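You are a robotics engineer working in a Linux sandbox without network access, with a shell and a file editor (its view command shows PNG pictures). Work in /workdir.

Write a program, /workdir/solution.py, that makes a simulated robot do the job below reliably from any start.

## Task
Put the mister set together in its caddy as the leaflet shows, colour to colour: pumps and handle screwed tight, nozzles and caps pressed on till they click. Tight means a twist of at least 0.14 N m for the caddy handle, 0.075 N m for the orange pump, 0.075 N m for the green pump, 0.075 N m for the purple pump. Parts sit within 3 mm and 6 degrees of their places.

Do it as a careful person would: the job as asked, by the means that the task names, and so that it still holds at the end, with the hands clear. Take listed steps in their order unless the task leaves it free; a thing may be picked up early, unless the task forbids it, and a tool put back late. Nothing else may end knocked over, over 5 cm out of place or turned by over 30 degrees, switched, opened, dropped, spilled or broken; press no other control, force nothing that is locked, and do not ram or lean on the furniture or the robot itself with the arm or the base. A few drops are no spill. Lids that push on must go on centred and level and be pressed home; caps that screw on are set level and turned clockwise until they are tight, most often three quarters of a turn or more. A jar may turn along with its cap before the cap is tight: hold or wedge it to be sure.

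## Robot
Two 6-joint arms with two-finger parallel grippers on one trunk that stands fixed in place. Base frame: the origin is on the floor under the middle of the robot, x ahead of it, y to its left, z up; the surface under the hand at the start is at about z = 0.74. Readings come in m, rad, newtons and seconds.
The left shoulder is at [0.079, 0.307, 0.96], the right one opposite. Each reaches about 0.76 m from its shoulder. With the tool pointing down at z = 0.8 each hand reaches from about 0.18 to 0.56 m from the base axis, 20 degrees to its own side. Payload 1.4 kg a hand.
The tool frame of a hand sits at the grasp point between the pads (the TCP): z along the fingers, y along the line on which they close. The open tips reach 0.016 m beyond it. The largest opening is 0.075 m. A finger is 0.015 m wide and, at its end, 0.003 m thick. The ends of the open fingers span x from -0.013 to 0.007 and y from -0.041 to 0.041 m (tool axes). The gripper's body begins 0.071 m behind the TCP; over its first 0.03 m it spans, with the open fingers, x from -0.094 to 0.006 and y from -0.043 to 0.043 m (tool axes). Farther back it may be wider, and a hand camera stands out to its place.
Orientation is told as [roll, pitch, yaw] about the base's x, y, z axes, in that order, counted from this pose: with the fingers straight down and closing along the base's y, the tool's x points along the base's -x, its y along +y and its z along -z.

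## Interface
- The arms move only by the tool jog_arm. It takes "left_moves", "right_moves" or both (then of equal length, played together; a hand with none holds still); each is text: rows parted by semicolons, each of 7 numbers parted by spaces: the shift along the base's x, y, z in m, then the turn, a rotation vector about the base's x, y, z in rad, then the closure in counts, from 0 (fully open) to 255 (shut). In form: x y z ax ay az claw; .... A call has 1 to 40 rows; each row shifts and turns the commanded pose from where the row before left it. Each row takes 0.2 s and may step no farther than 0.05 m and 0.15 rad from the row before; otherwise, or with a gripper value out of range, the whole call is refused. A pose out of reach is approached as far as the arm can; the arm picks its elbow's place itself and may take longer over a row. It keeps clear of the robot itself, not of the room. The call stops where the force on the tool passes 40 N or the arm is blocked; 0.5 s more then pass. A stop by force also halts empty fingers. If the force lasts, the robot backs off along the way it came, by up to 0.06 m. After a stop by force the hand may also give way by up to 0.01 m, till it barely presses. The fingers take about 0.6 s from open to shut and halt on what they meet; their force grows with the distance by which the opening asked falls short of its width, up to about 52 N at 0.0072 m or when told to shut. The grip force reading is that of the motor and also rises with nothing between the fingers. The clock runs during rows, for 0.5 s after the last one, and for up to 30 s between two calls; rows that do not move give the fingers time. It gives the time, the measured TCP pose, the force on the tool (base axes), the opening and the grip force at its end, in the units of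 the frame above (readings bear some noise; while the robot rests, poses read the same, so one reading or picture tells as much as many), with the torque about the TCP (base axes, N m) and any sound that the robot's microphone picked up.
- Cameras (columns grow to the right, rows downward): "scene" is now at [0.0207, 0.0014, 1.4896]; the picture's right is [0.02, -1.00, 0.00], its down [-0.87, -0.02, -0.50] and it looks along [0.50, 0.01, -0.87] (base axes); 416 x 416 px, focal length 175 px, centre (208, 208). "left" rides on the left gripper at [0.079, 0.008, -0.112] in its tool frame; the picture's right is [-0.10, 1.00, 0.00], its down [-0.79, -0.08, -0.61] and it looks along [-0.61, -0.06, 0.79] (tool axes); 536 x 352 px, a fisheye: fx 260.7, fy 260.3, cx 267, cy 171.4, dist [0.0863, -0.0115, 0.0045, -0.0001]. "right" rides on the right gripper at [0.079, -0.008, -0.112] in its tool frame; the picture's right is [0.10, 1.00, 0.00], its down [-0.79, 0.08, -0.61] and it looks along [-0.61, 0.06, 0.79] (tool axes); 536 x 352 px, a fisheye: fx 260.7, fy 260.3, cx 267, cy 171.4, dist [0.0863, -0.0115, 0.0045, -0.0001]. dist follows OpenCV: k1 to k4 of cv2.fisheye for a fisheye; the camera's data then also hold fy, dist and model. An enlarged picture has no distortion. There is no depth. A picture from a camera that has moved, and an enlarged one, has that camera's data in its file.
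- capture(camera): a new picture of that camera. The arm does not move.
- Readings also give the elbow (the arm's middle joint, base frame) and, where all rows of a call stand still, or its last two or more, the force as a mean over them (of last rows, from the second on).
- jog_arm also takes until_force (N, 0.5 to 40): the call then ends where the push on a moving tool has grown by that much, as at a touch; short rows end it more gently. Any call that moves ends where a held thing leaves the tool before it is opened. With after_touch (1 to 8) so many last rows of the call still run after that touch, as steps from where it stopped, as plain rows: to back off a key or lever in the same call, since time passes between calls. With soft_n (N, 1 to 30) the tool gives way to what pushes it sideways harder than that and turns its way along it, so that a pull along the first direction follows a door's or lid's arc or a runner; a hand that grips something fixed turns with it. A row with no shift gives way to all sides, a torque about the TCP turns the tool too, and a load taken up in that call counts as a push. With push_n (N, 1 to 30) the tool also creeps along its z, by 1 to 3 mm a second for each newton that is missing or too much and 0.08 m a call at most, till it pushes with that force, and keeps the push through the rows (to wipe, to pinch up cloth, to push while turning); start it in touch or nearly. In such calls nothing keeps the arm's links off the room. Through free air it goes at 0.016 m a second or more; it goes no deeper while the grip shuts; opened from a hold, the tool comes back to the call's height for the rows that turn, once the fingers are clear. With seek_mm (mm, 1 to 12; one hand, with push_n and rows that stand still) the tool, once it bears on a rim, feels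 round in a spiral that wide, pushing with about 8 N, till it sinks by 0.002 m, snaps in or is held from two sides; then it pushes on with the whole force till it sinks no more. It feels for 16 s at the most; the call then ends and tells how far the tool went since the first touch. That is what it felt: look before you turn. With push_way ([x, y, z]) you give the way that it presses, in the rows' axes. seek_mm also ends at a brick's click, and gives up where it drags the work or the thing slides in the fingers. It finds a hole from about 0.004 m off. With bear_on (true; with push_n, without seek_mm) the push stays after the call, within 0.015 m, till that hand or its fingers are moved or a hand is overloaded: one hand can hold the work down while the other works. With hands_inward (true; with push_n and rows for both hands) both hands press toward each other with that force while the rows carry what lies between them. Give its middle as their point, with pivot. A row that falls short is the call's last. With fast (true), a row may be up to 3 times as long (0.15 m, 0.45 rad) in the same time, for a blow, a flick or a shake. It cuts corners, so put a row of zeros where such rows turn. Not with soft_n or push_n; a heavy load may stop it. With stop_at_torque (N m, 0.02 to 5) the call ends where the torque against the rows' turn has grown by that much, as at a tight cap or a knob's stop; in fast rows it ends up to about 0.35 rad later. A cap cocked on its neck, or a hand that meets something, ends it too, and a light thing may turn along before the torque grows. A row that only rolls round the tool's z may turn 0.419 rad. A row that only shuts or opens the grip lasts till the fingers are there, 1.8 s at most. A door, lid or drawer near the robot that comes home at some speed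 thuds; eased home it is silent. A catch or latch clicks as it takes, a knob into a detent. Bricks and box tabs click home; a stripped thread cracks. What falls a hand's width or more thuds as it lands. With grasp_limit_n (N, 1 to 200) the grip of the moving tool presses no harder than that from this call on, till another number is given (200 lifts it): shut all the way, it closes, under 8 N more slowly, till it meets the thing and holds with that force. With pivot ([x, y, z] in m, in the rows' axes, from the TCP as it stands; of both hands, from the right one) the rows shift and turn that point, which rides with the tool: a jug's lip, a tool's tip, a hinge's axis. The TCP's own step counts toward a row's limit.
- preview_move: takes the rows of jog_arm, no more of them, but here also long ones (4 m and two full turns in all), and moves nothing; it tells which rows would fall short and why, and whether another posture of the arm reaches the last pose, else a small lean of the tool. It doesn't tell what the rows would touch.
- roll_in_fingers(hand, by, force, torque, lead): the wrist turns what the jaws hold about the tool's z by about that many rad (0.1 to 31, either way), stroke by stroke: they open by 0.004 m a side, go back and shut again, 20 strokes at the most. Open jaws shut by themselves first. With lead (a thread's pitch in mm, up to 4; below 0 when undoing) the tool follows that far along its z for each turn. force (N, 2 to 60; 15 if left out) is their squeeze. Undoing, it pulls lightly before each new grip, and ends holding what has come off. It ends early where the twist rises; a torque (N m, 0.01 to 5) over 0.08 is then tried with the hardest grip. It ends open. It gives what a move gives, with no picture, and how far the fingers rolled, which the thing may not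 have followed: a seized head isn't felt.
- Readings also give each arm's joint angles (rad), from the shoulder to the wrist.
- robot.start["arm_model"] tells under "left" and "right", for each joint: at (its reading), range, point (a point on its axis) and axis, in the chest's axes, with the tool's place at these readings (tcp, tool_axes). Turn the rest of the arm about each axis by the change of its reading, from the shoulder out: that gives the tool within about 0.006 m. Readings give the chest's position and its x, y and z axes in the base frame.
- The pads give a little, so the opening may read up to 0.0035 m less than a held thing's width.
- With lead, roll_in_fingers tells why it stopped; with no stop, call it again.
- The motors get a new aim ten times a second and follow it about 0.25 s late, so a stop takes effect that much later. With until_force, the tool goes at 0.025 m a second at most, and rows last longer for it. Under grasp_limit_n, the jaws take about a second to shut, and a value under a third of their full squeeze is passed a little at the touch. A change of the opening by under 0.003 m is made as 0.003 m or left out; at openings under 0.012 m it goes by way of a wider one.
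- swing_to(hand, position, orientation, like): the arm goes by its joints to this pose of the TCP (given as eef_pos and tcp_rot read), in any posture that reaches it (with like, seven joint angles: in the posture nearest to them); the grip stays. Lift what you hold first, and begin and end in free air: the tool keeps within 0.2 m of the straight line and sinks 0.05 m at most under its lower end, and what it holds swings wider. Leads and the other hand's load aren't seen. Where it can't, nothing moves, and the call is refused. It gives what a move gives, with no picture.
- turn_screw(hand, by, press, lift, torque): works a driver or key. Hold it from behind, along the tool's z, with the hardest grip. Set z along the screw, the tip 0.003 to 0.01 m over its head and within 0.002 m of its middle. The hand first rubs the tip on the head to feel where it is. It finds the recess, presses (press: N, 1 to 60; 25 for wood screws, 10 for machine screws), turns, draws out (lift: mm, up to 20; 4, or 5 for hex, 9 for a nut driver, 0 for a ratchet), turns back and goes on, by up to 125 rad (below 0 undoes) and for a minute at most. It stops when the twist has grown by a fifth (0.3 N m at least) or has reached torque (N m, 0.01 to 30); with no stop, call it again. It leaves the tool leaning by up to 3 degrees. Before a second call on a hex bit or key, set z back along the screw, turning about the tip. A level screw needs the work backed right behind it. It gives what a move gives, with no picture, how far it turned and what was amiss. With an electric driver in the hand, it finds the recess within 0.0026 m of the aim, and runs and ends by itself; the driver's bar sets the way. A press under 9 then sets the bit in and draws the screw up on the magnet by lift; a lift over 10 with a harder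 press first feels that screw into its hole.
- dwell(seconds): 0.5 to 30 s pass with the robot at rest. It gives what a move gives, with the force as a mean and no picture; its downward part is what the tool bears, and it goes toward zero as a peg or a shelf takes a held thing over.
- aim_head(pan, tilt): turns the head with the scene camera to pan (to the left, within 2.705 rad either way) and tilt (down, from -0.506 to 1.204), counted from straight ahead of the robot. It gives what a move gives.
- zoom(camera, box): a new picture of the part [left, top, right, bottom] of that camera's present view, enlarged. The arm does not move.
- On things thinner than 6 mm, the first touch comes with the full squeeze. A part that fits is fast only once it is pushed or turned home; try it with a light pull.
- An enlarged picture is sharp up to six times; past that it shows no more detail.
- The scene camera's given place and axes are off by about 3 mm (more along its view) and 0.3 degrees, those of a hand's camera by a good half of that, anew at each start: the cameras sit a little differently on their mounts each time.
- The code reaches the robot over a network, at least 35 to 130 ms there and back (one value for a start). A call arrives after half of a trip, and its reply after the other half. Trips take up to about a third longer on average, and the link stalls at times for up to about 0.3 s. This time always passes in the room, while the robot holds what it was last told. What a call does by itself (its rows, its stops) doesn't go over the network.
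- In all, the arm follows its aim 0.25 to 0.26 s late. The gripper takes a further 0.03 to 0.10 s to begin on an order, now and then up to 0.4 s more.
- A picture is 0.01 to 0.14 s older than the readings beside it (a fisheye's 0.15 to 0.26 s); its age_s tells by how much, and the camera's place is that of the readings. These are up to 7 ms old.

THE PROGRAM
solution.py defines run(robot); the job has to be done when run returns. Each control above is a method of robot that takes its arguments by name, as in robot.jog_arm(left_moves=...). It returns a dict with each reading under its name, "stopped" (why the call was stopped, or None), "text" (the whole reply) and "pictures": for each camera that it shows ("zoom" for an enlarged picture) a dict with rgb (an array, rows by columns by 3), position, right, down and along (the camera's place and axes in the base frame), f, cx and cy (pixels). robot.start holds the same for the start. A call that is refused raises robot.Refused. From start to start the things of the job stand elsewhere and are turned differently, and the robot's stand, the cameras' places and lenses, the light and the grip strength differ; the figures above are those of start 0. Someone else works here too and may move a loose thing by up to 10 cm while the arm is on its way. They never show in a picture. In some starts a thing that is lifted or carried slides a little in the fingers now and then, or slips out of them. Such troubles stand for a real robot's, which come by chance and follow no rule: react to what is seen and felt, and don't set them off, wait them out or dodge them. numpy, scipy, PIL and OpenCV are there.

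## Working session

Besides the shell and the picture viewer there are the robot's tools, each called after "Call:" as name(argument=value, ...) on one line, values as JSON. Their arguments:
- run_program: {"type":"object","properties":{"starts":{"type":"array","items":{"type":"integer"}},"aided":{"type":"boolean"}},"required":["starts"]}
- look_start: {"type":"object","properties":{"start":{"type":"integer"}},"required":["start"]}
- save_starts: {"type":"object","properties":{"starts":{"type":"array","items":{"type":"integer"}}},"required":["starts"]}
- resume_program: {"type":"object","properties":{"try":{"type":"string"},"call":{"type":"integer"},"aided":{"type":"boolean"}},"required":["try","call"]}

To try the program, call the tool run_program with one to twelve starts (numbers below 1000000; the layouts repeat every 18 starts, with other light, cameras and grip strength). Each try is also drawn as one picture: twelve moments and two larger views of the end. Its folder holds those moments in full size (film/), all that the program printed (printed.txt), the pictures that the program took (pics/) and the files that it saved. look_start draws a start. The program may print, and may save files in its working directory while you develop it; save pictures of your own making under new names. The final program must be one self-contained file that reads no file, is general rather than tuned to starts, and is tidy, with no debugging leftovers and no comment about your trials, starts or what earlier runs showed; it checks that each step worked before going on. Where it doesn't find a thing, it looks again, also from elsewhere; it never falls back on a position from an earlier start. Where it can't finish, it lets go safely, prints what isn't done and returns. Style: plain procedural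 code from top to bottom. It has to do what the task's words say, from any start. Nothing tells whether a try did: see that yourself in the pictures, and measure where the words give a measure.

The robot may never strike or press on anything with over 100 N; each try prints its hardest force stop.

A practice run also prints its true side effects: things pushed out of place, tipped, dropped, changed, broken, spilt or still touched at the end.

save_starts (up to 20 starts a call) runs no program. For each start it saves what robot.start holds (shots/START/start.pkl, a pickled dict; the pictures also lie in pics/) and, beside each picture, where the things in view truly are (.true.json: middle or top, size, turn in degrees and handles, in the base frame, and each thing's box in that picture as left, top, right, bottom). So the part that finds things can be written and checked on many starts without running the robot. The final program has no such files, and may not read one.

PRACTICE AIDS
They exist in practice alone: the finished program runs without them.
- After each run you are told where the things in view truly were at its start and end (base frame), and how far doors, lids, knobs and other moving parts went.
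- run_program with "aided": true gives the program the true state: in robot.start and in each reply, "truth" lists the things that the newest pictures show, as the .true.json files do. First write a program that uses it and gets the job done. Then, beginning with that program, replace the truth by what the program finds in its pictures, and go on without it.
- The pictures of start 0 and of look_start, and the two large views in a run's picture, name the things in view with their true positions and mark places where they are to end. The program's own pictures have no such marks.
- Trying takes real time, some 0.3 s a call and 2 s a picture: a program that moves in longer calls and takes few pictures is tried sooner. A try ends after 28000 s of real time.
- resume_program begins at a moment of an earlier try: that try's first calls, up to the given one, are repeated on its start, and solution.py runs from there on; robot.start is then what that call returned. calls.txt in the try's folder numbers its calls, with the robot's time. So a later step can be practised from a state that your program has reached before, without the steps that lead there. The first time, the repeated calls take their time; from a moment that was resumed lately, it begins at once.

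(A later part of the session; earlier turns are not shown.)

```bash
cd /workdir && cat src/p4_vision.py; cat src/p2_motion.py
```

```text
# ---------------------------------------------------------------- pictures and fitting shapes to them

SIGHT_STEPS = np.r_[np.arange(1.2, 30, 1.2), np.arange(30, 180, 3.0), np.arange(180, 400, 10.0)] * MM


def camera_pose(picture):
    pose = shift(picture['position'])
    pose[:3, :3] = Rotation.from_matrix(np.array([picture['right'], picture['down'], picture['along']]).T).as_matrix()
    return pose


def camera_now(camera):
    if camera == 'scene':
        return world['scene fix'] @ camera_pose(world['lens']['scene'])
    return tool_now(camera) @ arms[camera]['mount'] @ nudge(arms[camera]['errors'][18:24])


def project(view, points):
    local = apply(view['to camera'], points)
    return local[..., :2] / np.maximum(local[..., 2:], 1e-3) * view['f'] + view['centre']


def rays(view, pixels):
    pixels = (np.asarray(pixels, float) - view['centre']) / view['f']
    return np.concatenate([pixels, np.ones_like(pixels[..., :1])], -1) @ view['to camera'][:3, :3]


def on_level(view, pixels, height):
    """Where the rays through pixels meet a level plane."""
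    ray = rays(view, pixels)
    return view['eye'] + ray * ((height - view['eye'][2]) / np.minimum(ray[..., 2:], -1e-3))


def in_picture(view, pixels, border=3):
    return (pixels > border).all(-1) & (pixels < np.array(view['rgb'].shape[1::-1]) - 1 - border).all(-1)


def with_shades(view):
    """Add a smoothed picture, and its logarithmic hue and brightness, whose steps count alike in light and shade."""
    view['smooth'] = cv2.GaussianBlur(view['rgb'].astype(np.float32), (0, 0), 0.9)
    shades = np.log(view['smooth'] + 12)
    grey = shades.mean(2, keepdims=True)
    view['shades'], view['blurred'] = np.dstack([2.5 * (shades - grey), grey]), {}
    return view


def look(camera, point, radius):
    """An enlarged picture of the ball of this radius round a point."""
    lens = world['lens'][camera]
    local = apply(inverse(camera_now(camera)), point)
    off_axis = angle_between(local, UP)
    if camera == 'scene':
        bend, half = np.tan(min(off_axis, 1.2)), radius / max(local[2], 0.1) * lens['f']
    else:
        bend = off_axis * (1 + sum(k * off_axis ** (2 * i + 2) for i, k in enumerate(lens['dist'])))
        half = np.arctan(radius / length(local)) * lens['f']
    size = np.array(lens['rgb'].shape[1::-1])
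    half = np.clip(half, 30, size[1] / 2)
    middle = np.clip(unit(local[:2]) * bend * lens['f'] + [lens['cx'], lens['cy']], half, size - half)
    box = [int(v) for v in np.r_[middle - half, middle + half]]
    picture = world['robot'].zoom(camera=camera, box=box)['pictures']['zoom']
    pose = camera_now(camera)
    return with_shades({'camera': camera, 'rgb': picture['rgb'], 'f': picture['f'], 'eye': pose[:3, 3],
                        'centre': np.array([picture['cx'], picture['cy']]) - 0.5, 'to camera': inverse(pose)})


def hidden(view, points, solids, margin):
    """Which points lie behind one of the solids or behind the camera's own fingers."""
    ways = unit(view['eye'] - points)
    out = np.zeros(len(points), bool)
    for solid in solids:
        near = ~out & (length(np.cross(middle_of(solid) - points, ways)) < solid['extent'] + margin)
        if near.any():
            out[near] = (distance_to(solid, points[near, None] + ways[near, None] * SIGHT_STEPS[:, None]) < margin).any(1)
    if view['camera'] != 'scene':
        to_tool = inverse(tool_now(view['camera']))
        out |= behind_fingers(apply(to_tool, view['eye']), apply(to_tool, points), arms[view['camera']]['width'])
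    return out


def visible_lines(view, pieces, pose, others):
    """The lines that a rigid group of pieces (kind, pose in the group) shows at a pose, in the group's frame."""
    spacing = 6 * length(pose[:3, 3] - view['eye']) / view['f']
    points, tangents = [], []
    for kind, inner in pieces:
        local, tangent = outline(kind, apply(inverse(pose @ inner), view['eye']), spacing)
        points.append(apply(inner, local))
        tangents.append(tangent @ inner[:3, :3].T)
    points, tangents = np.vstack(points), np.vstack(tangents)
    placed = apply(pose, points)
    keep = in_picture(view, project(view, placed))
    own = [new_thing(kind, pose @ inner) for kind, inner in pieces]
    keep[keep] = ~hidden(view, placed[keep], own, -0.15 * MM)
    keep[keep] = ~hidden(view, placed[keep], others, max(1.0 * MM, spacing / 3))
    return points[keep], tangents[keep]


def pixels_and_normals(view, pose, points, tangents):
    pixels = project(view, apply(pose, points))
    along = unit(project(view, apply(pose, points + 1e-4 * tangents)) - pixels)
    return pixels, np.c_[along[:, 1], -along[:, 0]]


def sample(image, pixels):
    pixels = pixels.astype(np.float32)
    return cv2.remap(image, pixels[..., 0], pixels[..., 1], cv2.INTER_LINEAR, borderMode=cv2.BORDER_REPLICATE)


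def find_edges(view, pixels, normals, reach):
    """For each pixel, how far along its normal the clearest edge lies, and whether there is one."""
    offsets = np.arange(-reach - 1.5, reach + 1.6, 0.5)
    colours = sample(view['smooth'], pixels[:, None] + offsets[:, None] * normals[:, None])
    steps = (colours[:, 4:] - colours[:, :-4]) / (colours.mean(1, keepdims=True) + 12)
    grey = steps.mean(2, keepdims=True)
    change = np.hypot(2.5 * length(steps - grey), grey[..., 0])
    before, middle, after, offsets = change[:, :-2], change[:, 1:-1], change[:, 2:], offsets[3:-3]
    peaks = middle * (middle >= before) * (middle >= after)
    pick = np.arange(len(pixels)), np.argmax(peaks * np.exp(-0.5 * (offsets / reach) ** 2), 1)
    bend = np.minimum(before[pick] - 2 * middle[pick] + after[pick], -1e-9)
    return offsets[pick[1]] + 0.25 * np.clip((before[pick] - after[pick]) / bend, -1, 1), peaks[pick] > 0.05


def best_slide(view, pixels, normals, reach):
    """The shift in the picture, within reach, that lays lines on the most edges."""
    step = max(1, round(reach / 12))
    if step not in view['blurred']:
        view['blurred'][step] = cv2.GaussianBlur(view['shades'], (0, 0), step)
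    shades = view['blurred'][step]
    slides = np.array([s for s in itertools.product(np.arange(-reach, reach + step, step), repeat=2) if np.hypot(*s) <= reach])
    thin = max(1, len(pixels) // 80)
    spots, across = pixels[::thin] + slides[:, None], normals[::thin] * 1.5 * step
    change = length(sample(shades, spots + across) - sample(shades, spots - across))
    score = np.tanh(change / 0.3).mean(1) * (1 - 0.15 * (length(slides) / reach) ** 2)
    return slides[np.argmax(score)]


def fit(view, pieces, pose, frame, spread, reach, others=(), blur=0.25 * MM):
    """Fit a group of pieces to a picture's edges, starting within reach of a pose.

    The group may shift along and turn about the axes of frame, by about spread. It may also seem larger or smaller
    than it is, by about blur. Gives the pose, the share of its lines that lie on edges, and the covariance of the six
    changes.
    """
    spread = np.asarray(spread, float)
    to_frame = inverse(frame) @ pose
    points, tangents = visible_lines(view, pieces, pose, others)
    if len(points) < 15:
        return pose, 0.0, np.diag(spread ** 2)
    scale = view['f'] / length(pose[:3, 3] - view['eye'])
    slide = best_slide(view, *pixels_and_normals(view, pose, points, tangents), max(3.0, reach * scale))
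    change = np.zeros(7)
    for search in (None, 12, 9, 7, 5, 4, 3, 2.5, 2.5):
        now = frame @ nudge(change[:6] * spread) @ to_frame
        if search in (12, 7, 3):
            points, tangents = visible_lines(view, pieces, now, others)
            if len(points) < 15:
                return pose, 0.0, np.diag(spread ** 2)
        pixels, normals = pixels_and_normals(view, now, points, tangents)
        swell = ((pixels - pixels.mean(0)) * normals).sum(1)
        swell *= blur * scale * (pieces[0][0] in SHAPES) / (np.sqrt(np.mean(swell ** 2)) + 1)
        pixels = pixels + change[6] * swell[:, None] * normals
        found, good = (normals @ slide, np.ones(len(points), bool)) if search is None else find_edges(view, pixels, normals, search)
        edges = pixels + found[:, None] * normals
        for _ in range(3):
            trials = [frame @ nudge((change[:6] + 1e-3 * e) * spread) @ to_frame for e in np.vstack([np.zeros(6), np.eye(6)])]
            gaps = np.array([((project(view, apply(trial, points)) - edges) * normals).sum(1) + change[6] * swell for trial in trials])
            slope = np.c_[(gaps[1:] - gaps[0]).T / 1e-3, swell * (abs(change[6]) < 2.5)]
            weight = good / (1 + (gaps[0] / (0.35 * (search or 100))) ** 2) * min(1.0, 60 / len(points))
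            information = slope.T @ (slope * weight[:, None]) + np.eye(7)
            change = change - np.linalg.solve(information, slope.T @ (weight * gaps[0]) + change * ([1] * 6 + [abs(change[6]) < 2.5]))
            change[6] = np.clip(change[6], -2.5, 2.5)
    share = float(np.mean(good & (np.abs(gaps[0]) < 1.5)))
    return frame @ nudge(change[:6] * spread) @ to_frame, share, inverse(information)[:6, :6] * np.outer(spread, spread)


def fit_widely(view, pieces, pose, frame, spread, reach, others=(), starts=14):
    """Fit from starts that are scattered about a pose, till one fit is plainly right."""
    best = fit(view, pieces, pose, frame, spread, reach, others)
    for six in np.random.default_rng(0).uniform(-1.2, 1.2, (starts - 1, 6)) * spread:
        if best[1] > 0.87:
            break
        other = fit(view, pieces, frame @ nudge(six) @ inverse(frame) @ pose, frame, spread, reach, others)
        best = other if other[1] > best[1] + 0.06 else best
    return best


# ---------------------------------------------------------------- readings and motion

STIFFNESS = np.array([80.0, 80.0, 80.0, 10.5, 10.0, 10.0])         # N m per rad of each joint's servo
FRICTION_BAND = np.array([3.5, 11.0, 9.5, 6.0, 5.0, 6.0]) / 1000   # rad by which a moving joint trails its command
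PLAY = 0.003
FULL_OPENING = 0.075


def read_pose(reading, hand):
    pose = shift(reading[hand + '_eef_pos'])
    pose[:3, :3] = Rotation.from_euler('xyz', reading[hand + '_tcp_rot']).as_matrix()
    return pose @ FINGERS_DOWN


def take_reading(reading):
    """Keep a reply: the motor angles, sharpened by the tool's pose, and the side on which each joint's play lies."""
    world['reading'] = reading
    for hand, arm in arms.items():
        q = np.array(reading[hand + '_joint angles'])[JOINTS]
        (pose, points, axes), seen = chain(arm, q), read_pose(reading, hand)
        weight = np.array([10.0, 10.0, 10.0, 2.0, 2.0, 2.0])
        gap = np.r_[seen[:3, 3] - pose[:3, 3], rotation_vector(seen @ inverse(pose))] * weight
        slope = jacobian(points, axes, pose[:3, 3]) * weight
        q = q + np.linalg.solve(slope @ slope.T + np.eye(6), slope @ gap)
        arm['slack'] = np.clip(arm['slack'] + (q - arm.get('q', q)) / PLAY, -1, 1)
        arm['q'] = q
        arm['width'] = reading[hand + '_gripper_width']
        if arm['load']:
            things[arm['load']]['pose'] = tool_now(hand) @ arm['hold']
            arm['lost'] |= 'left the tool' in reading['text']
            arm['snapped'] |= 'snap' in reading['text'] or 'click' in reading['text']
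    return reading


def relax(hand):
    """Set the command to where the arm is, after a move that ended early."""
    arm = arms[hand]
    arm['aim'] = np.clip(arm['q'], arm['range'][:, 0] + 0.02, arm['range'][:, 1] - 0.02)
    pose = arm['command'] = chain(arm, arm['aim'])[0]
    angles = Rotation.from_matrix((pose @ FINGERS_DOWN)[:3, :3]).as_euler('xyz')
    take_reading(world['robot'].swing_to(hand=hand, position=pose[:3, 3].tolist(), orientation=angles.tolist(),
                                         like=np.insert(arm['aim'], 2, 0.0).tolist()))


def send(hand, aims, **options):
    """Command a list of motor angles, a row for each, splitting steps that would be too long."""
    arm = arms[hand]
    points = [arm['aim']]
    for aim in np.clip(aims, arm['range'][:, 0] + 0.012, arm['range'][:, 1] - 0.012):
        ends = chain(arm, np.array([points[-1], aim]))[0]
        size = max(length(ends[1, :3, 3] - ends[0, :3, 3]) / 0.044, length(rotation_vector(ends[1] @ inverse(ends[0]))) / 0.135,
                   np.abs(aim - points[-1]).max() / 0.2)
        points.extend(np.linspace(points[-1], aim, int(size) + 2)[1:])
    rows = []
    for pose in chain(arm, np.array(points[1:]))[0]:
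        # The robot rounds its rows, so each row makes up for what the last one left over.
        move = np.round(pose[:3, 3] - arm['command'][:3, 3], 4)
        spin = np.round(rotation_vector(pose @ inverse(arm['command'])), 4)
        arm['command'] = shift(move) @ about(arm['command'][:3, 3], turn(spin)) @ arm['command']
        rows.append('%.4f %.4f %.4f %.4f %.4f %.4f %d' % (*move, *spin, arm['claw']))
    for first in range(0, len(rows), 40):
        reading = take_reading(world['robot'].jog_arm(**{hand + '_moves': ';'.join(rows[first:first + 40])}, **options))
        if reading['stopped'] or hand + ' hand out of reach' in reading['text']:
            relax(hand)
            raise Stopped('the %s arm stopped: %s' % (hand, reading['stopped'] or 'out of reach'), reading)
    arm['aim'] = np.array(points[-1])
    return reading


def follow(hand, path, pace=1.0, learn=True, extra=0.0):
    """Move smoothly through motor angles, leading each joint by its friction. Pace 1 is about 0.17 m a second."""
    arm = arms[hand]
    corners = np.vstack([arm['q'], path])
    fine = np.vstack([np.linspace(a, b, 8, endpoint=False) for a, b in zip(corners, corners[1:])] + [corners[-1]])
    poses = chain(arm, fine)[0]
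    cost = np.maximum(length(np.diff(poses[:, :3, 3], axis=0)) / 0.036,
                      length(rotation_vector(poses[1:] @ inverse(poses[:-1]))) / 0.115) / pace
    run_length = np.r_[0, np.cumsum(cost + 1e-9)]
    count = int(np.ceil(run_length[-1]))
    speeds = np.ones(1) if count < 2 else np.r_[0.5, np.ones(count - 1), 0.5, 0.2]
    marks = np.cumsum(speeds) / speeds.sum() * run_length[-1]
    points = np.array([np.interp(marks, run_length, fine[:, j]) for j in range(6)]).T
    way = np.clip(np.diff(np.vstack([arm['q'], points]), axis=0) / (0.001 * speeds[:, None]), -1, 1)
    before = arm['q']
    reading = send(hand, points + arm['band'] * way - arm['bias'] + extra)
    if learn:
        miss = np.clip(arm['q'] - points[-1], -0.02, 0.02) * (np.abs(arm['q'] - before) > 0.01) * (np.abs(way[-1]) == 1)
        arm['bias'] = arm['bias'] + 0.25 * miss
        arm['band'] = np.clip(arm['band'] - 0.1 * miss * way[-1], 0.4 * FRICTION_BAND, 2.5 * FRICTION_BAND)
    return reading


def line(hand, start, goal):
    """Motor angles along the straight line between two poses."""
    count = int(max(length(goal[:3, 3] - start[:3, 3]) / 0.012, length(rotation_vector(goal @ inverse(start))) / 0.08)) + 1
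    return motor_angles(hand, np.array([between(start, goal, (k + 1) / count) for k in range(count)]))


def glide(hand, goal, pace=0.5, **options):
    """Move the tool along a straight line to a pose."""
    path, room = line(hand, tool_now(hand), goal)
    if room[-1] < -0.035:
        raise Trouble('a pose is out of reach of the %s arm' % hand)
    return follow(hand, path, pace, **options)


def rest(hand, rows=1, **options):
    return send(hand, [arms[hand]['aim']] * rows, **options)


def open_to(hand, width):
    arms[hand]['claw'] = int(np.clip(round(255 * (1 - width / FULL_OPENING)), 0, 255))
    rest(hand, 2)


def shut_on(hand, span):
    """Whether the fingers stand as far apart as they would on something of this width."""
    return abs(arms[hand]['width'] + 1.5 * MM - span) < 4.5 * MM


def squeeze(hand, force, span=None):
    """Shut the fingers with a limited force. Tells whether they stop at the width that is expected."""
    arms[hand]['claw'] = 255
    rest(hand, 4, grasp_limit_n=force)
    if span and not shut_on(hand, span):
        say('   width %.1f' % (arms[hand]['width'] * 1000))
        rest(hand, 4)
        say('   width %.1f' % (arms[hand]['width'] * 1000))
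    return not span or shut_on(hand, span)


def descent(hand, goal, drop):
    """Motor angles straight down to a pose, 3 mm apart."""
    heights = np.linspace(drop, 0, int(round(drop / (3 * MM))) + 1)
    return motor_angles(hand, np.array([shift(UP * height) @ goal for height in heights]))[0]


def lead_down(hand, goal):
    """By how much the command must lead the joints against their friction on the way down to a pose."""
    path = descent(hand, goal, 12 * MM)
    return FRICTION_BAND * np.clip((path[-1] - path[0]) / 0.004, -1, 1) * [0, 1, 1, 1, 0, 0]


def plunge(hand, goal, drop, lead):
    """Rise above a pose and come straight down to it without a halt, so that no joint sticks."""
    path = descent(hand, goal, drop)
    return send(hand, [path[0] - lead, path[0] - lead, path[0] + lead / 2, *(path[1:] + lead)])


def bearing(hand, q, point, force):
    """By how much the command must lead the motor angles q for a point of the tool to bear down with a force."""
    torque = jacobian(*chain(arms[hand], q)[1:], apply(tool_at(hand, q), point))[:, :3] @ (-UP * force)
    return torque * (1 / STIFFNESS + arms[hand]['errors'][6:12])


def sink(hand, depth, point, force):
    """Go on straight down from where the command stands, then bear down with a force at a point of the tool."""
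    arm = arms[hand]
    start = tool_now(hand)
    depths = np.linspace(0, depth, int(abs(depth) / (2.5 * MM)) + 2)
    path = motor_angles(hand, np.array([shift(-UP * d) @ start for d in depths]))[0]
    aims = arm['aim'] + path[1:] - path[0]
    load = bearing(hand, path[-1], point, force)
    return send(hand, [*aims, *np.linspace(aims[-1], aims[-1] + load, int(force / 3) + 2)[1:]])
```

```bash
cd /workdir && cat tools/lib.py tools/log.sh src/devhook.py exp/log.py exp/full.py exp/e22.py tools/build.py | head -220; python3 tools/mont.py tmp/m.png 2 600 runs/043_start67/v/063.jpg runs/043_start64/v/071.jpg
```

```text
"""offline access to the program's functions:  from lib import *"""
import glob, pickle, sys, json
exec(compile(''.join(open(f).read() for f in sorted(glob.glob('/workdir/src/p[0-9]*.py'))), 'prog', 'exec'))
np.set_printoptions(linewidth=200, suppress=True, precision=2)
def load_view(path):
    d = pickle.load(open(path if path.startswith('/') else '/workdir/runs/' + path, 'rb'))
    arms.clear(); arms.update(d['arms']); things.clear(); things.update(d['things']); world['table'] = d['table']; world.update(d.get('world', {}))
    return with_shades(d['view'])
def say(*a): VERB and print(*a)
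VERB=[]
def load_cp(path):
    d = pickle.load(open('/workdir/runs/' + path, 'rb'))
    for store, key in ((world, 'world'), (arms, 'arms'), (things, 'things')): store.clear(); store.update(d[key])
    return d
def top_view(title='', S=700, extra=()):
    im = np.full((int(.75*S), int(1.0*S), 3), 255, np.uint8)
    px = lambda p: np.c_[(.5 - p[:, 1]) * S, (.9 - p[:, 0]) * S].astype(np.int32)
    col = dict(orange=(0,120,255), green=(0,160,0), purple=(160,0,140), steel=(120,120,120), brown=(20,50,90))
    for n, t in things.items():
        if t['boxes'] is not None:
            for m, h in t['boxes']: cv2.polylines(im, [cv2.convexHull(px(apply(t['pose'], m + CORNERS * h)))], True, (0, 0, 255) if 'clutter' in n else (60, 120, 160), 1)
        else:
            pr = SHAPES[t['kind']]['profile']
            for (z0, r0), (z1, r1) in zip(pr, pr[1:]):
                cv2.fillConvexPoly(im, cv2.convexHull(px(apply(t['pose'], np.vstack([ring(UP*z0, r0, 1)[0], ring(UP*z1, r1, 1)[0]])))), col[t['colour']])
    for h in HANDS:
        c = px(arms[h]['point'][:1])[0]
        for r in (.46, .6, .7): cv2.circle(im, tuple(int(v) for v in c), int(r * S), (200, 200, 200), 1)
    cv2.putText(im, title, (5, 18), 0, .6, (0, 0, 0), 1)
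    return im
_load_cp0 = load_cp
def _upgrade():
    for arm in arms.values():
        upper, fore = np.diff(arm['square'][1][1:4], axis=0)
        arm['straight'] = SQUARE[2] - angle_between(upper * [1, 0, 1], fore * [1, 0, 1])
def load_cp(path):
    d = _load_cp0(path); _upgrade(); return d
_load_view0 = load_view
def load_view(path):
    v = _load_view0(path); _upgrade(); return v
#!/bin/bash
# short log of a run: log.sh RUN [from call] [to call]
awk -F'[][ ]' -v a=${2:-0} -v b=${3:-99999} '/^\[/{c=$2} c>=a && c<=b' /workdir/runs/$1/dev.txt | grep -v "${SKIP:-fit v\|try v\|plunge to\|CHECKPOINT\|  block \|  found \|   press }" | cut -c1-${W:-200}

# ================= dev hooks (never in the final file)
import pickle as _pickle, time as _time, os as _os, traceback as _tb
np.set_printoptions(linewidth=200, suppress=True, precision=2)
_DEV = dict(calls=0, views=0, fits=0, log=open('dev.txt', 'w', buffering=1), reuse=None)
def say(*a):
    print('[%d %.0fs]' % (_DEV['calls'], world.get('reading', {}).get('t', 0)), *a, file=_DEV['log'])
class _Counting:
    def __init__(s, robot): s.r = robot; s.start = robot.start; s.Refused = robot.Refused
    def __getattr__(s, name):
        def call(**k):
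            _DEV['calls'] += 1
            r = getattr(s.r, name)(**k)
            extra = [l for l in r.get('text', '').split('\n') if l and not l.startswith(('left_', 'right_', 'chest', 'head', 't:', 'taken', 'truth', 'stops so far')) and 'joints allow' not in l and 'times; it has' not in l]
            if extra: say('  ROBOT', name, extra)
            if 'truth' in r: _DEV.setdefault('truth', {}).update({t['name']: t for t in r['truth']})
            return r
        return call
_look0, _fit0, _overview0, _find_part0, _find_block0 = look, fit, overview, find_part, find_block
def _keep(view):
    _DEV['views'] += 1; view['n'] = _DEV['views']
    _os.makedirs('v', exist_ok=True)
    _pickle.dump(dict(view={k: v for k, v in view.items() if k not in ('shades', 'smooth', 'blurred', 'tints', 'draw')}, arms=arms, things=things, table=world['table'], truth=_DEV.get('truth', {}),
                      world={k: v for k, v in world.items() if k not in ('robot', 'lens', 'reading', 'sightings', 'ways', 'trouble')}), open('v/%03d.pkl' % view['n'], 'wb'))
    cv2.imwrite('v/%03d.jpg' % view['n'], view['rgb'][..., ::-1])
    return view
def look(camera, point, radius): return _keep(_look0(camera, point, radius))
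def overview(): return _keep(_overview0())
def _draw(view, pieces, pose, share, others):
    im = view.setdefault('draw', np.clip(view['rgb'][..., ::-1] * 1.15, 0, 255).astype(np.uint8))
    P, T = visible_lines(view, pieces, pose, others)
    if len(P):
        for u in project(view, apply(pose, P)): cv2.circle(im, (int(round(u[0])), int(round(u[1]))), 1, (0, 255, 255) if share > .6 else (0, 0, 255), -1)
    cv2.imwrite('v/%03d.jpg' % view['n'], im)
    return len(P)
def fit(view, pieces, pose, frame, spread, reach, others=(), *more):
    out = _fit0(view, pieces, pose, frame, spread, reach, others, *more)
    if not _DEV.get('quiet'):
        n = _draw(view, pieces, out[0], out[1], others)
        d = six_of(inverse(frame) @ out[0] @ inverse(pose) @ frame)
        say('  fit v%d' % view['n'], view['camera'][0], '+'.join(p[0] for p in pieces), '%.2f n%d' % (out[1], n), (d[:3] * 1000).round(1), np.degrees(d[3:]).round(1))
    return out
def find_part(view, name, poses):
    _DEV['quiet'] = True; out = _find_part0(view, name, poses); _DEV['quiet'] = False
    if out[0] > .55: _draw(view, [(PARTS[name][0], np.eye(4))], out[1], out[0], others_than(name))
    if out[0] > .3: say('   try v%d' % view['n'], name, '%.2f' % out[0])
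    return out
def find_block(view, kind, spots, yaws):
    _DEV['quiet'] = True; out = _find_block0(view, kind, spots, yaws); _DEV['quiet'] = False
    return out
def checkpoint(name):
    _pickle.dump(dict(world={k: v for k, v in world.items() if k not in ('robot', 'trouble')}, arms=arms, things=things, calls=_DEV['calls'], views=_DEV['views'], truth=_DEV.get('truth', {})), open('cp_%s.pkl' % name, 'wb'))
    say('CHECKPOINT', name, 'call', _DEV['calls'])
def restore(robot, path):
    d = _pickle.load(open('/workdir/runs/' + path, 'rb'))
    for store, key in ((world, 'world'), (arms, 'arms'), (things, 'things')): store.clear(); store.update(d[key])
    world['robot'] = robot; _DEV['calls'] = d['calls']; _DEV['views'] = d['views']; _DEV['truth'] = d['truth']
def run(robot):
    t0 = _time.process_time()
    try:
        experiment(_Counting(robot))
    except Exception:
        say(_tb.format_exc()); print(_tb.format_exc()[-600:])
    say('END cpu %.0f' % (_time.process_time() - t0))
    checkpoint('end')
def true_of(n): return _DEV.get('truth', {}).get({'funnel': 'refill funnel', 'handle': 'caddy handle', 'caddy': 'bamboo caddy'}.get(n, n))
_put_in0 = put_in
def put_in(name):
    if is_set(name): return
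    checkpoint('%s_%d' % (name.replace(' ', '_'), _DEV['calls']))
    _put_in0(name)
    t, c = true_of(name), true_of('caddy')
    say('DONE', name, t and c and ((np.array(t['centre']) - c['centre']) * 1000, t['tilt'], c['centre'], c['yaw']), 'cpu %.0f' % _time.process_time())
_recover0 = recover
def recover():
    _DEV['troubles'] = _DEV.get('troubles', 0) + 1
    if _DEV['troubles'] > _DEV.get('max troubles', 8): raise RuntimeError('too many troubles')
    _recover0()
_get_ready0 = get_ready
def get_ready():
    _get_ready0(); checkpoint('ready')
def experiment(robot):
    _DEV['max troubles'] = 8
    _final_run(robot)
def experiment(robot):
    restore(robot, '037_start40/cp_handle_819.pkl')
    _DEV['max troubles'] = 3
    assemble()
    for hand in HANDS: park(hand)
import sys, glob
src = ''.join(open(f).read() for f in sorted(glob.glob('/workdir/src/p[0-9]*.py')))
if len(sys.argv) > 1:
    src += ('_final_run = run\n' if '\ndef run(' in src else '') + open('/workdir/src/devhook.py').read() + '\n' + ''.join(open(f).read() for f in sys.argv[1:])
src = src.rstrip() + '\n'
import re, collections
dup = [n for n, c in collections.Counter(re.findall(r'^def (\w+)', src, re.M)).items() if c > 1 and n not in ('look', 'fit', 'run', 'overview', 'find_part', 'find_block', 'put_in', 'recover', 'get_ready')]
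if dup: print('DUPLICATE', dup)
compile(src, 'solution.py', 'exec')
open('/workdir/solution.py', 'w').write(src)
```

View /workdir/tmp/m.png

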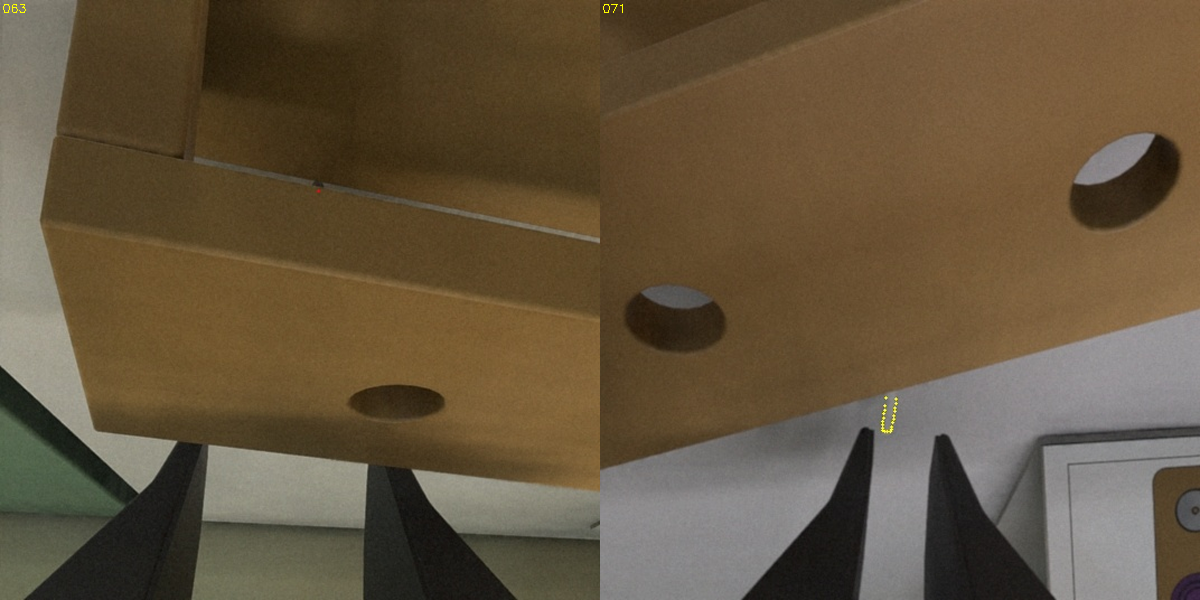

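```bash
cd /workdir && grep -n "TROUBLE\|ROBOT" runs/043_start60/dev.txt | cut -c1-220 | head -40; echo; grep -n "TROUBLE\|ROBOT" runs/043_start63/dev.txt | grep -v "snap\|orque" | cut -c1-220 | head -40; echo; grep -n "TROUBLE\|ROBOT" runs/043_start77/dev.txt | grep -v "snap\|orque" | cut -c1-220 | head; echo;  grep -n "TROUBLE\|ROBOT" runs/043_start68/dev.txt | grep -v "snap\|orque" | cut -c1-220 | head -20
```

```text
460:[539 974s] TROUBLE the seat of the orange pump is not where it was ['attempt', 'put_in', 'put_in', 'set_on_seat', 'check_both']
490:[558 998s] TROUBLE the seat of the orange pump is not where it was ['attempt', 'put_in', 'put_in', 'set_on_seat', 'enter', 'check_both']
530:[592 1054s] TROUBLE the orange pump is not on its seat ['attempt', 'put_in', 'put_in', 'set_on_seat', 'leave_on_seat', 'inspect']
662:[782 1400s]   ROBOT jog_arm ['heard: snap']
698:[818 1449s]   ROBOT jog_arm ['heard: snap']
736:[856 1503s]   ROBOT jog_arm ['heard: snap']
780:[901 1567s]   ROBOT jog_arm ['heard: snap']
815:[938 1622s]   ROBOT jog_arm ['heard: snap']
849:[975 1680s]   ROBOT jog_arm ['heard: snap']
870:[1001 1709s]   ROBOT jog_arm ['heard: thud', 'stopped in row 22 (left hand): the held thing left the tool; the commanded pose is now the measured one']
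871:[1002 1716s] TROUBLE the left arm stopped: stopped in row 22 (left hand): the held thing left the tool; the commanded pose is now the measured one ['attempt', 'put_in', 'put_in', 'set_on_seat', 'travel', 'follow', 's
922:[1052 1810s] TROUBLE the handle is not on its seat ['attempt', 'put_in', 'put_in', 'set_on_seat', 'leave_on_seat', 'inspect']
941:[1087 1872s] TROUBLE the handle is not to be seen ['attempt', 'put_in', 'put_in']
960:[1122 1930s] TROUBLE the handle is not to be seen ['attempt', 'put_in', 'put_in']
979:[1157 1988s] TROUBLE the handle is not to be seen ['attempt', 'put_in', 'put_in']
999:[1192 2044s] TROUBLE the handle is not to be seen ['attempt', 'put_in', 'put_in']

519:[647 1208s] TROUBLE the purple nozzle is not where it was ['attempt', 'put_in', 'put_in', 'pick', 'grasp', 'hover_at', 'refit_resting']
729:[865 1507s] TROUBLE no clear way for the left arm ['attempt', 'put_in', 'put_in', 'set_on_seat', 'travel']
739:[878 1514s]   ROBOT jog_arm ['heard: thud', 'stopped in row 25 (left hand): the held thing left the tool; the commanded pose is now the measured one']
740:[879 1522s] TROUBLE the left arm stopped: stopped in row 25 (left hand): the held thing left the tool; the commanded pose is now the measured one ['attempt', 'put_in', 'put_in', 'set_on_seat', 'travel', 'follow', 'se
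756:[900 1546s] TROUBLE no clear way for the left arm ['attempt', 'put_in', 'put_in', 'set_on_seat', 'travel']

663:[792 1414s] TROUBLE the right arm stopped: stopped in row 3 (right hand): the arm was blocked; the commanded pose is now the measured one ['attempt', 'put_in', 'put_in', 'set_on_seat', 'enter', 'press_home', 'send']

297:[354 646s] TROUBLE the green pump is not where it seemed to be ['attempt', 'put_in', 'put_in', 'pick', 'grasp', 'hover_at', 'look_closely']
406:[525 984s] TROUBLE the seat of the green pump is not where it was ['attempt', 'put_in', 'put_in', 'set_on_seat', 'check_both']
427:[541 1001s] TROUBLE the seat of the green pump is not where it was ['attempt', 'put_in', 'put_in', 'set_on_seat', 'check_both']
499:[564 1033s] TROUBLE the seat of the green pump is not where it was ['attempt', 'put_in', 'put_in', 'set_on_seat', 'enter', 'check_both']
550:[586 1066s] TROUBLE the green pump is held up on its way down ['attempt', 'put_in', 'put_in', 'set_on_seat', 'enter', 'go_to']
599:[608 1097s] TROUBLE the green pump is held up on its way down ['attempt', 'put_in', 'put_in', 'set_on_seat', 'enter', 'go_to']
647:[630 1126s]   ROBOT jog_arm ['the left forearm leant on something, up to 6 N']
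649:[631 1130s]   ROBOT jog_arm ['the left forearm leant on something, up to 8 N']
651:[632 1132s]   ROBOT jog_arm ['the left forearm leant on something, up to 9 N']
653:[633 1134s]   ROBOT jog_arm ['the left forearm leant on something, up to 10 N']
655:[634 1137s]   ROBOT jog_arm ['the left forearm leant on something, up to 12 N']
657:[634 1139s] TROUBLE the green pump is held up on its way down ['attempt', 'put_in', 'put_in', 'set_on_seat', 'enter', 'go_to']
658:[635 1139s]   ROBOT jog_arm ['the left forearm leant on something, up to 11 N']
```

```bash
cd /workdir && SKIP="zzz" W=170 tools/log.sh 043_start60 976 1060 | grep -v "  block\|try v" | head -90
```

```text
[981 1687s]   fit v174 l bottle+pump+nozzle 0.86 n118 [0.4 0.1 0. ] [-0.1  0.3  0. ]
[981 1687s]   fit v174 l cap 0.96 n124 [-0.1 -0.   1.2] [-0.3  0.3  0. ]
[981 1687s]   fit v174 l cap 0.47 n126 [-0.1  0.1 -1.4] [-0.1  0.3  0. ]
[981 1687s]   inspect orange cap off [-0.11 -0.04  1.21] tilt 0.7 share 0.96
[981 1687s] DONE orange cap (array([-41.,  37.,  92.]), 0, [0.498, -0.069, 0.76], -87.0) cpu 94
[990 1693s]   fit v175 s caddy 1.00 n100 [0.2 0.1 0. ] [-0.  0.  0.]
[990 1693s]   fit v175 s rack 0.99 n121 [-0.  0.  0.] [ 0.  0. -0.]
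[990 1693s]   fit v175 s leaflet 0.97 n73 [ 0. -0. -0.] [ 0. -0.  0.]
[990 1693s]   fit v175 s handle 0.90 n72 [-0.   0.1 -0.1] [-0.  0. -0.]
[990 1693s] CHECKPOINT handle_990 call 990
[990 1693s]  plan handle left lean 60 span 28 roll 0.00 open 48 grasp 4.2 total 15.4
[994 1702s]   fit v176 l handle 0.93 n134 [ 0.7 -0.7 -0.4] [-0.1 -0.  -0. ]
[995 1704s]    reach miss [-0.14  1.    0.9 ]
[996 1705s]    reach miss [-1.26  1.26 -0.33]
[1000 1709s]   fit v177 l handle 0.96 n139 [-0.1  0.1 -0.3] [-0.9 -0.1 -0. ]
[1000 1709s]  put: cost 10.6 seat [ 0. -0.  1.]
[1001 1709s]   ROBOT jog_arm ['heard: thud', 'stopped in row 22 (left hand): the held thing left the tool; the commanded pose is now the measured one']
[1002 1716s] TROUBLE the left arm stopped: stopped in row 22 (left hand): the held thing left the tool; the commanded pose is now the measured one ['attempt', 'put_in', '
[1013 1723s]   fit v178 s caddy 1.00 n99 [ 0. -0.  0.] [ 0.  0. -0.]
[1013 1723s]   fit v178 s rack 0.99 n121 [-0. -0.  0.] [0. 0. 0.]
[1013 1723s]   fit v178 s leaflet 0.97 n73 [-0. -0.  0.] [ 0. -0.  0.]
[1013 1723s]   found handle 0.91 [580.56 203.79 757.6 ] [-0.7  -0.71 -0.02]
[1013 1723s] CHECKPOINT handle_1013 call 1013
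[1017 1737s]   found handle 0.67 [577.61 208.7  755.76] [-0.67 -0.74 -0.01]
[1017 1737s]  plan handle right lean 50 span 28 roll 0.00 open 48 grasp 1.4 total 6.0
[1022 1756s]   fit v180 r handle 0.87 n124 [-1.9  2.1 -0. ] [ 0.  -1.7 -3.3]
[1023 1757s]    reach miss [3.34 2.12 4.27]
[1024 1759s]    reach miss [0.59 0.49 1.24]
[1028 1763s]   fit v181 r handle 0.70 n113 [ 0.  -0.2  0.2] [-0.   0.3 -0.6]
[1028 1763s]   fit v181 r handle 0.89 n115 [ 0.5 -0.1  0.1] [ 0.  -0.2  1.3]
[1028 1763s]  put: cost 4.7 seat [ 0. -0.  1.]
[1031 1773s]   fit v182 r handle 0.95 n78 [-0.1  0.  -0.2] [-0. -0.  0.]
[1031 1773s]   fit v182 r caddy 0.93 n56 [-1.6 -1.3 -0.3] [-0.  -0.  -0.2]
[1031 1773s]   attempt handle 0 correction 0.0 0.0
[1032 1775s]    plunge to 25.6 miss [-2.83  3.33 -1.5 ] trim [0. 0. 0.]
[1033 1778s]    plunge to 18.6 miss [-0.83  0.2  -0.57] trim [ 2.83 -3.33  1.5 ]
[1034 1778s]   fit v183 r handle 0.80 n89 [-0.2  0.1 -0.3] [-0.4 -2.  -0. ]
[1034 1778s]   fit v183 r caddy 0.96 n53 [ 2.2  1.3 -0.4] [-0.  -0.   0.2]
[1035 1780s]    plunge to 16.8 miss [ 1.24 -2.38 -2.58] trim [ 3.49 -3.49  1.96]
[1036 1783s]    plunge to 16.8 miss [ 1.25 -1.91  0.4 ] trim [ 2.87 -2.3   3.25]
[1037 1785s]    plunge to 16.8 miss [ 0.   -1.73 -0.23] trim [ 2.25 -1.34  3.05]
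[1038 1788s]    plunge to 16.8 miss [-0.5   0.07 -0.88] trim [ 2.25 -0.48  3.16]
[1039 1790s]    plunge to 5.8 miss [1.38 0.74 5.8 ] trim [ 2.5  -0.51  3.6 ]
[1040 1790s]   fit v184 r handle 0.68 n95 [-0.2 -0.  -0.3] [ 0. -1. -0.]
[1040 1790s]   fit v184 r handle 0.74 n95 [-0.3  0.  -0.8] [ 0.  -1.4 -0. ]
[1040 1790s]   fit v184 r handle 0.74 n93 [-0.7  0.   8.4] [ 0.  -1.3 -0. ]
[1040 1790s]   fit v184 r handle 0.55 n110 [-1.8  0.2 -4.2] [-0.1 -0.3 -0. ]
[1040 1790s]   fit v184 r handle 0.54 n106 [-1.2  0.1  5.6] [0.2 2.6 0. ]
[1040 1790s]   fit v184 r handle 0.85 n40 [ 2.8 -0.3  6.7] [ 0.6  0.8 -0.2]
[1040 1790s]   fit v184 r caddy 0.87 n84 [-0.1  0.1  0.1] [ 0.  -0.2 -0. ]
[1040 1790s]    seen height 115.8 beyond 4.0 across 4.0 dep 75 foot [ 20.41 -15.67  21.25] tilt [ 0.02 -0.21]
[1040 1790s]   attempt handle 1 correction -0.9 -3.4
[1041 1794s]    plunge to 18.6 miss [0.24 1.55 0.67] trim [ 2.5  -0.51  3.6 ]
[1042 1794s]   fit v185 r handle 0.80 n41 [ 0.  -0.   0.2] [ 0.8 -0.4 -0. ]
[1042 1794s]   fit v185 r caddy 0.95 n80 [-0.6  0.1 -0.7] [-0.  -0.  -0.1]
[1043 1796s]    plunge to 16.8 miss [-0.75  1.58  2.06] trim [ 2.43 -0.98  3.4 ]
[1044 1799s]    plunge to 16.8 miss [-0.14  0.87  1.33] trim [ 2.8  -1.77  2.37]
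[1045 1801s]    plunge to 16.8 miss [0.51 0.38 1.08] trim [ 2.87 -2.2   1.7 ]
[1046 1804s]    plunge to 5.8 miss [-0.43 -0.64  1.79] trim [ 2.62 -2.39  1.17]
[1052 1810s]   fit v186 r caddy 0.94 n117 [ 0.6 -0.1 -0. ] [-0.  -0.   0.1]
[1052 1810s]   fit v186 r handle 0.39 n62 [0.5 0.1 0.1] [1.1 0.4 0. ]
[1052 1810s]   fit v186 r handle 0.44 n61 [ 0.8 -0.3 -1.3] [1.  0.1 0. ]
[1052 1810s]   inspect handle off [ 0.81 -0.29 11.03] tilt 1.0 share 0.44
[1052 1810s] TROUBLE the handle is not on its seat ['attempt', 'put_in', 'put_in', 'set_on_seat', 'leave_on_seat', 'inspect']
```

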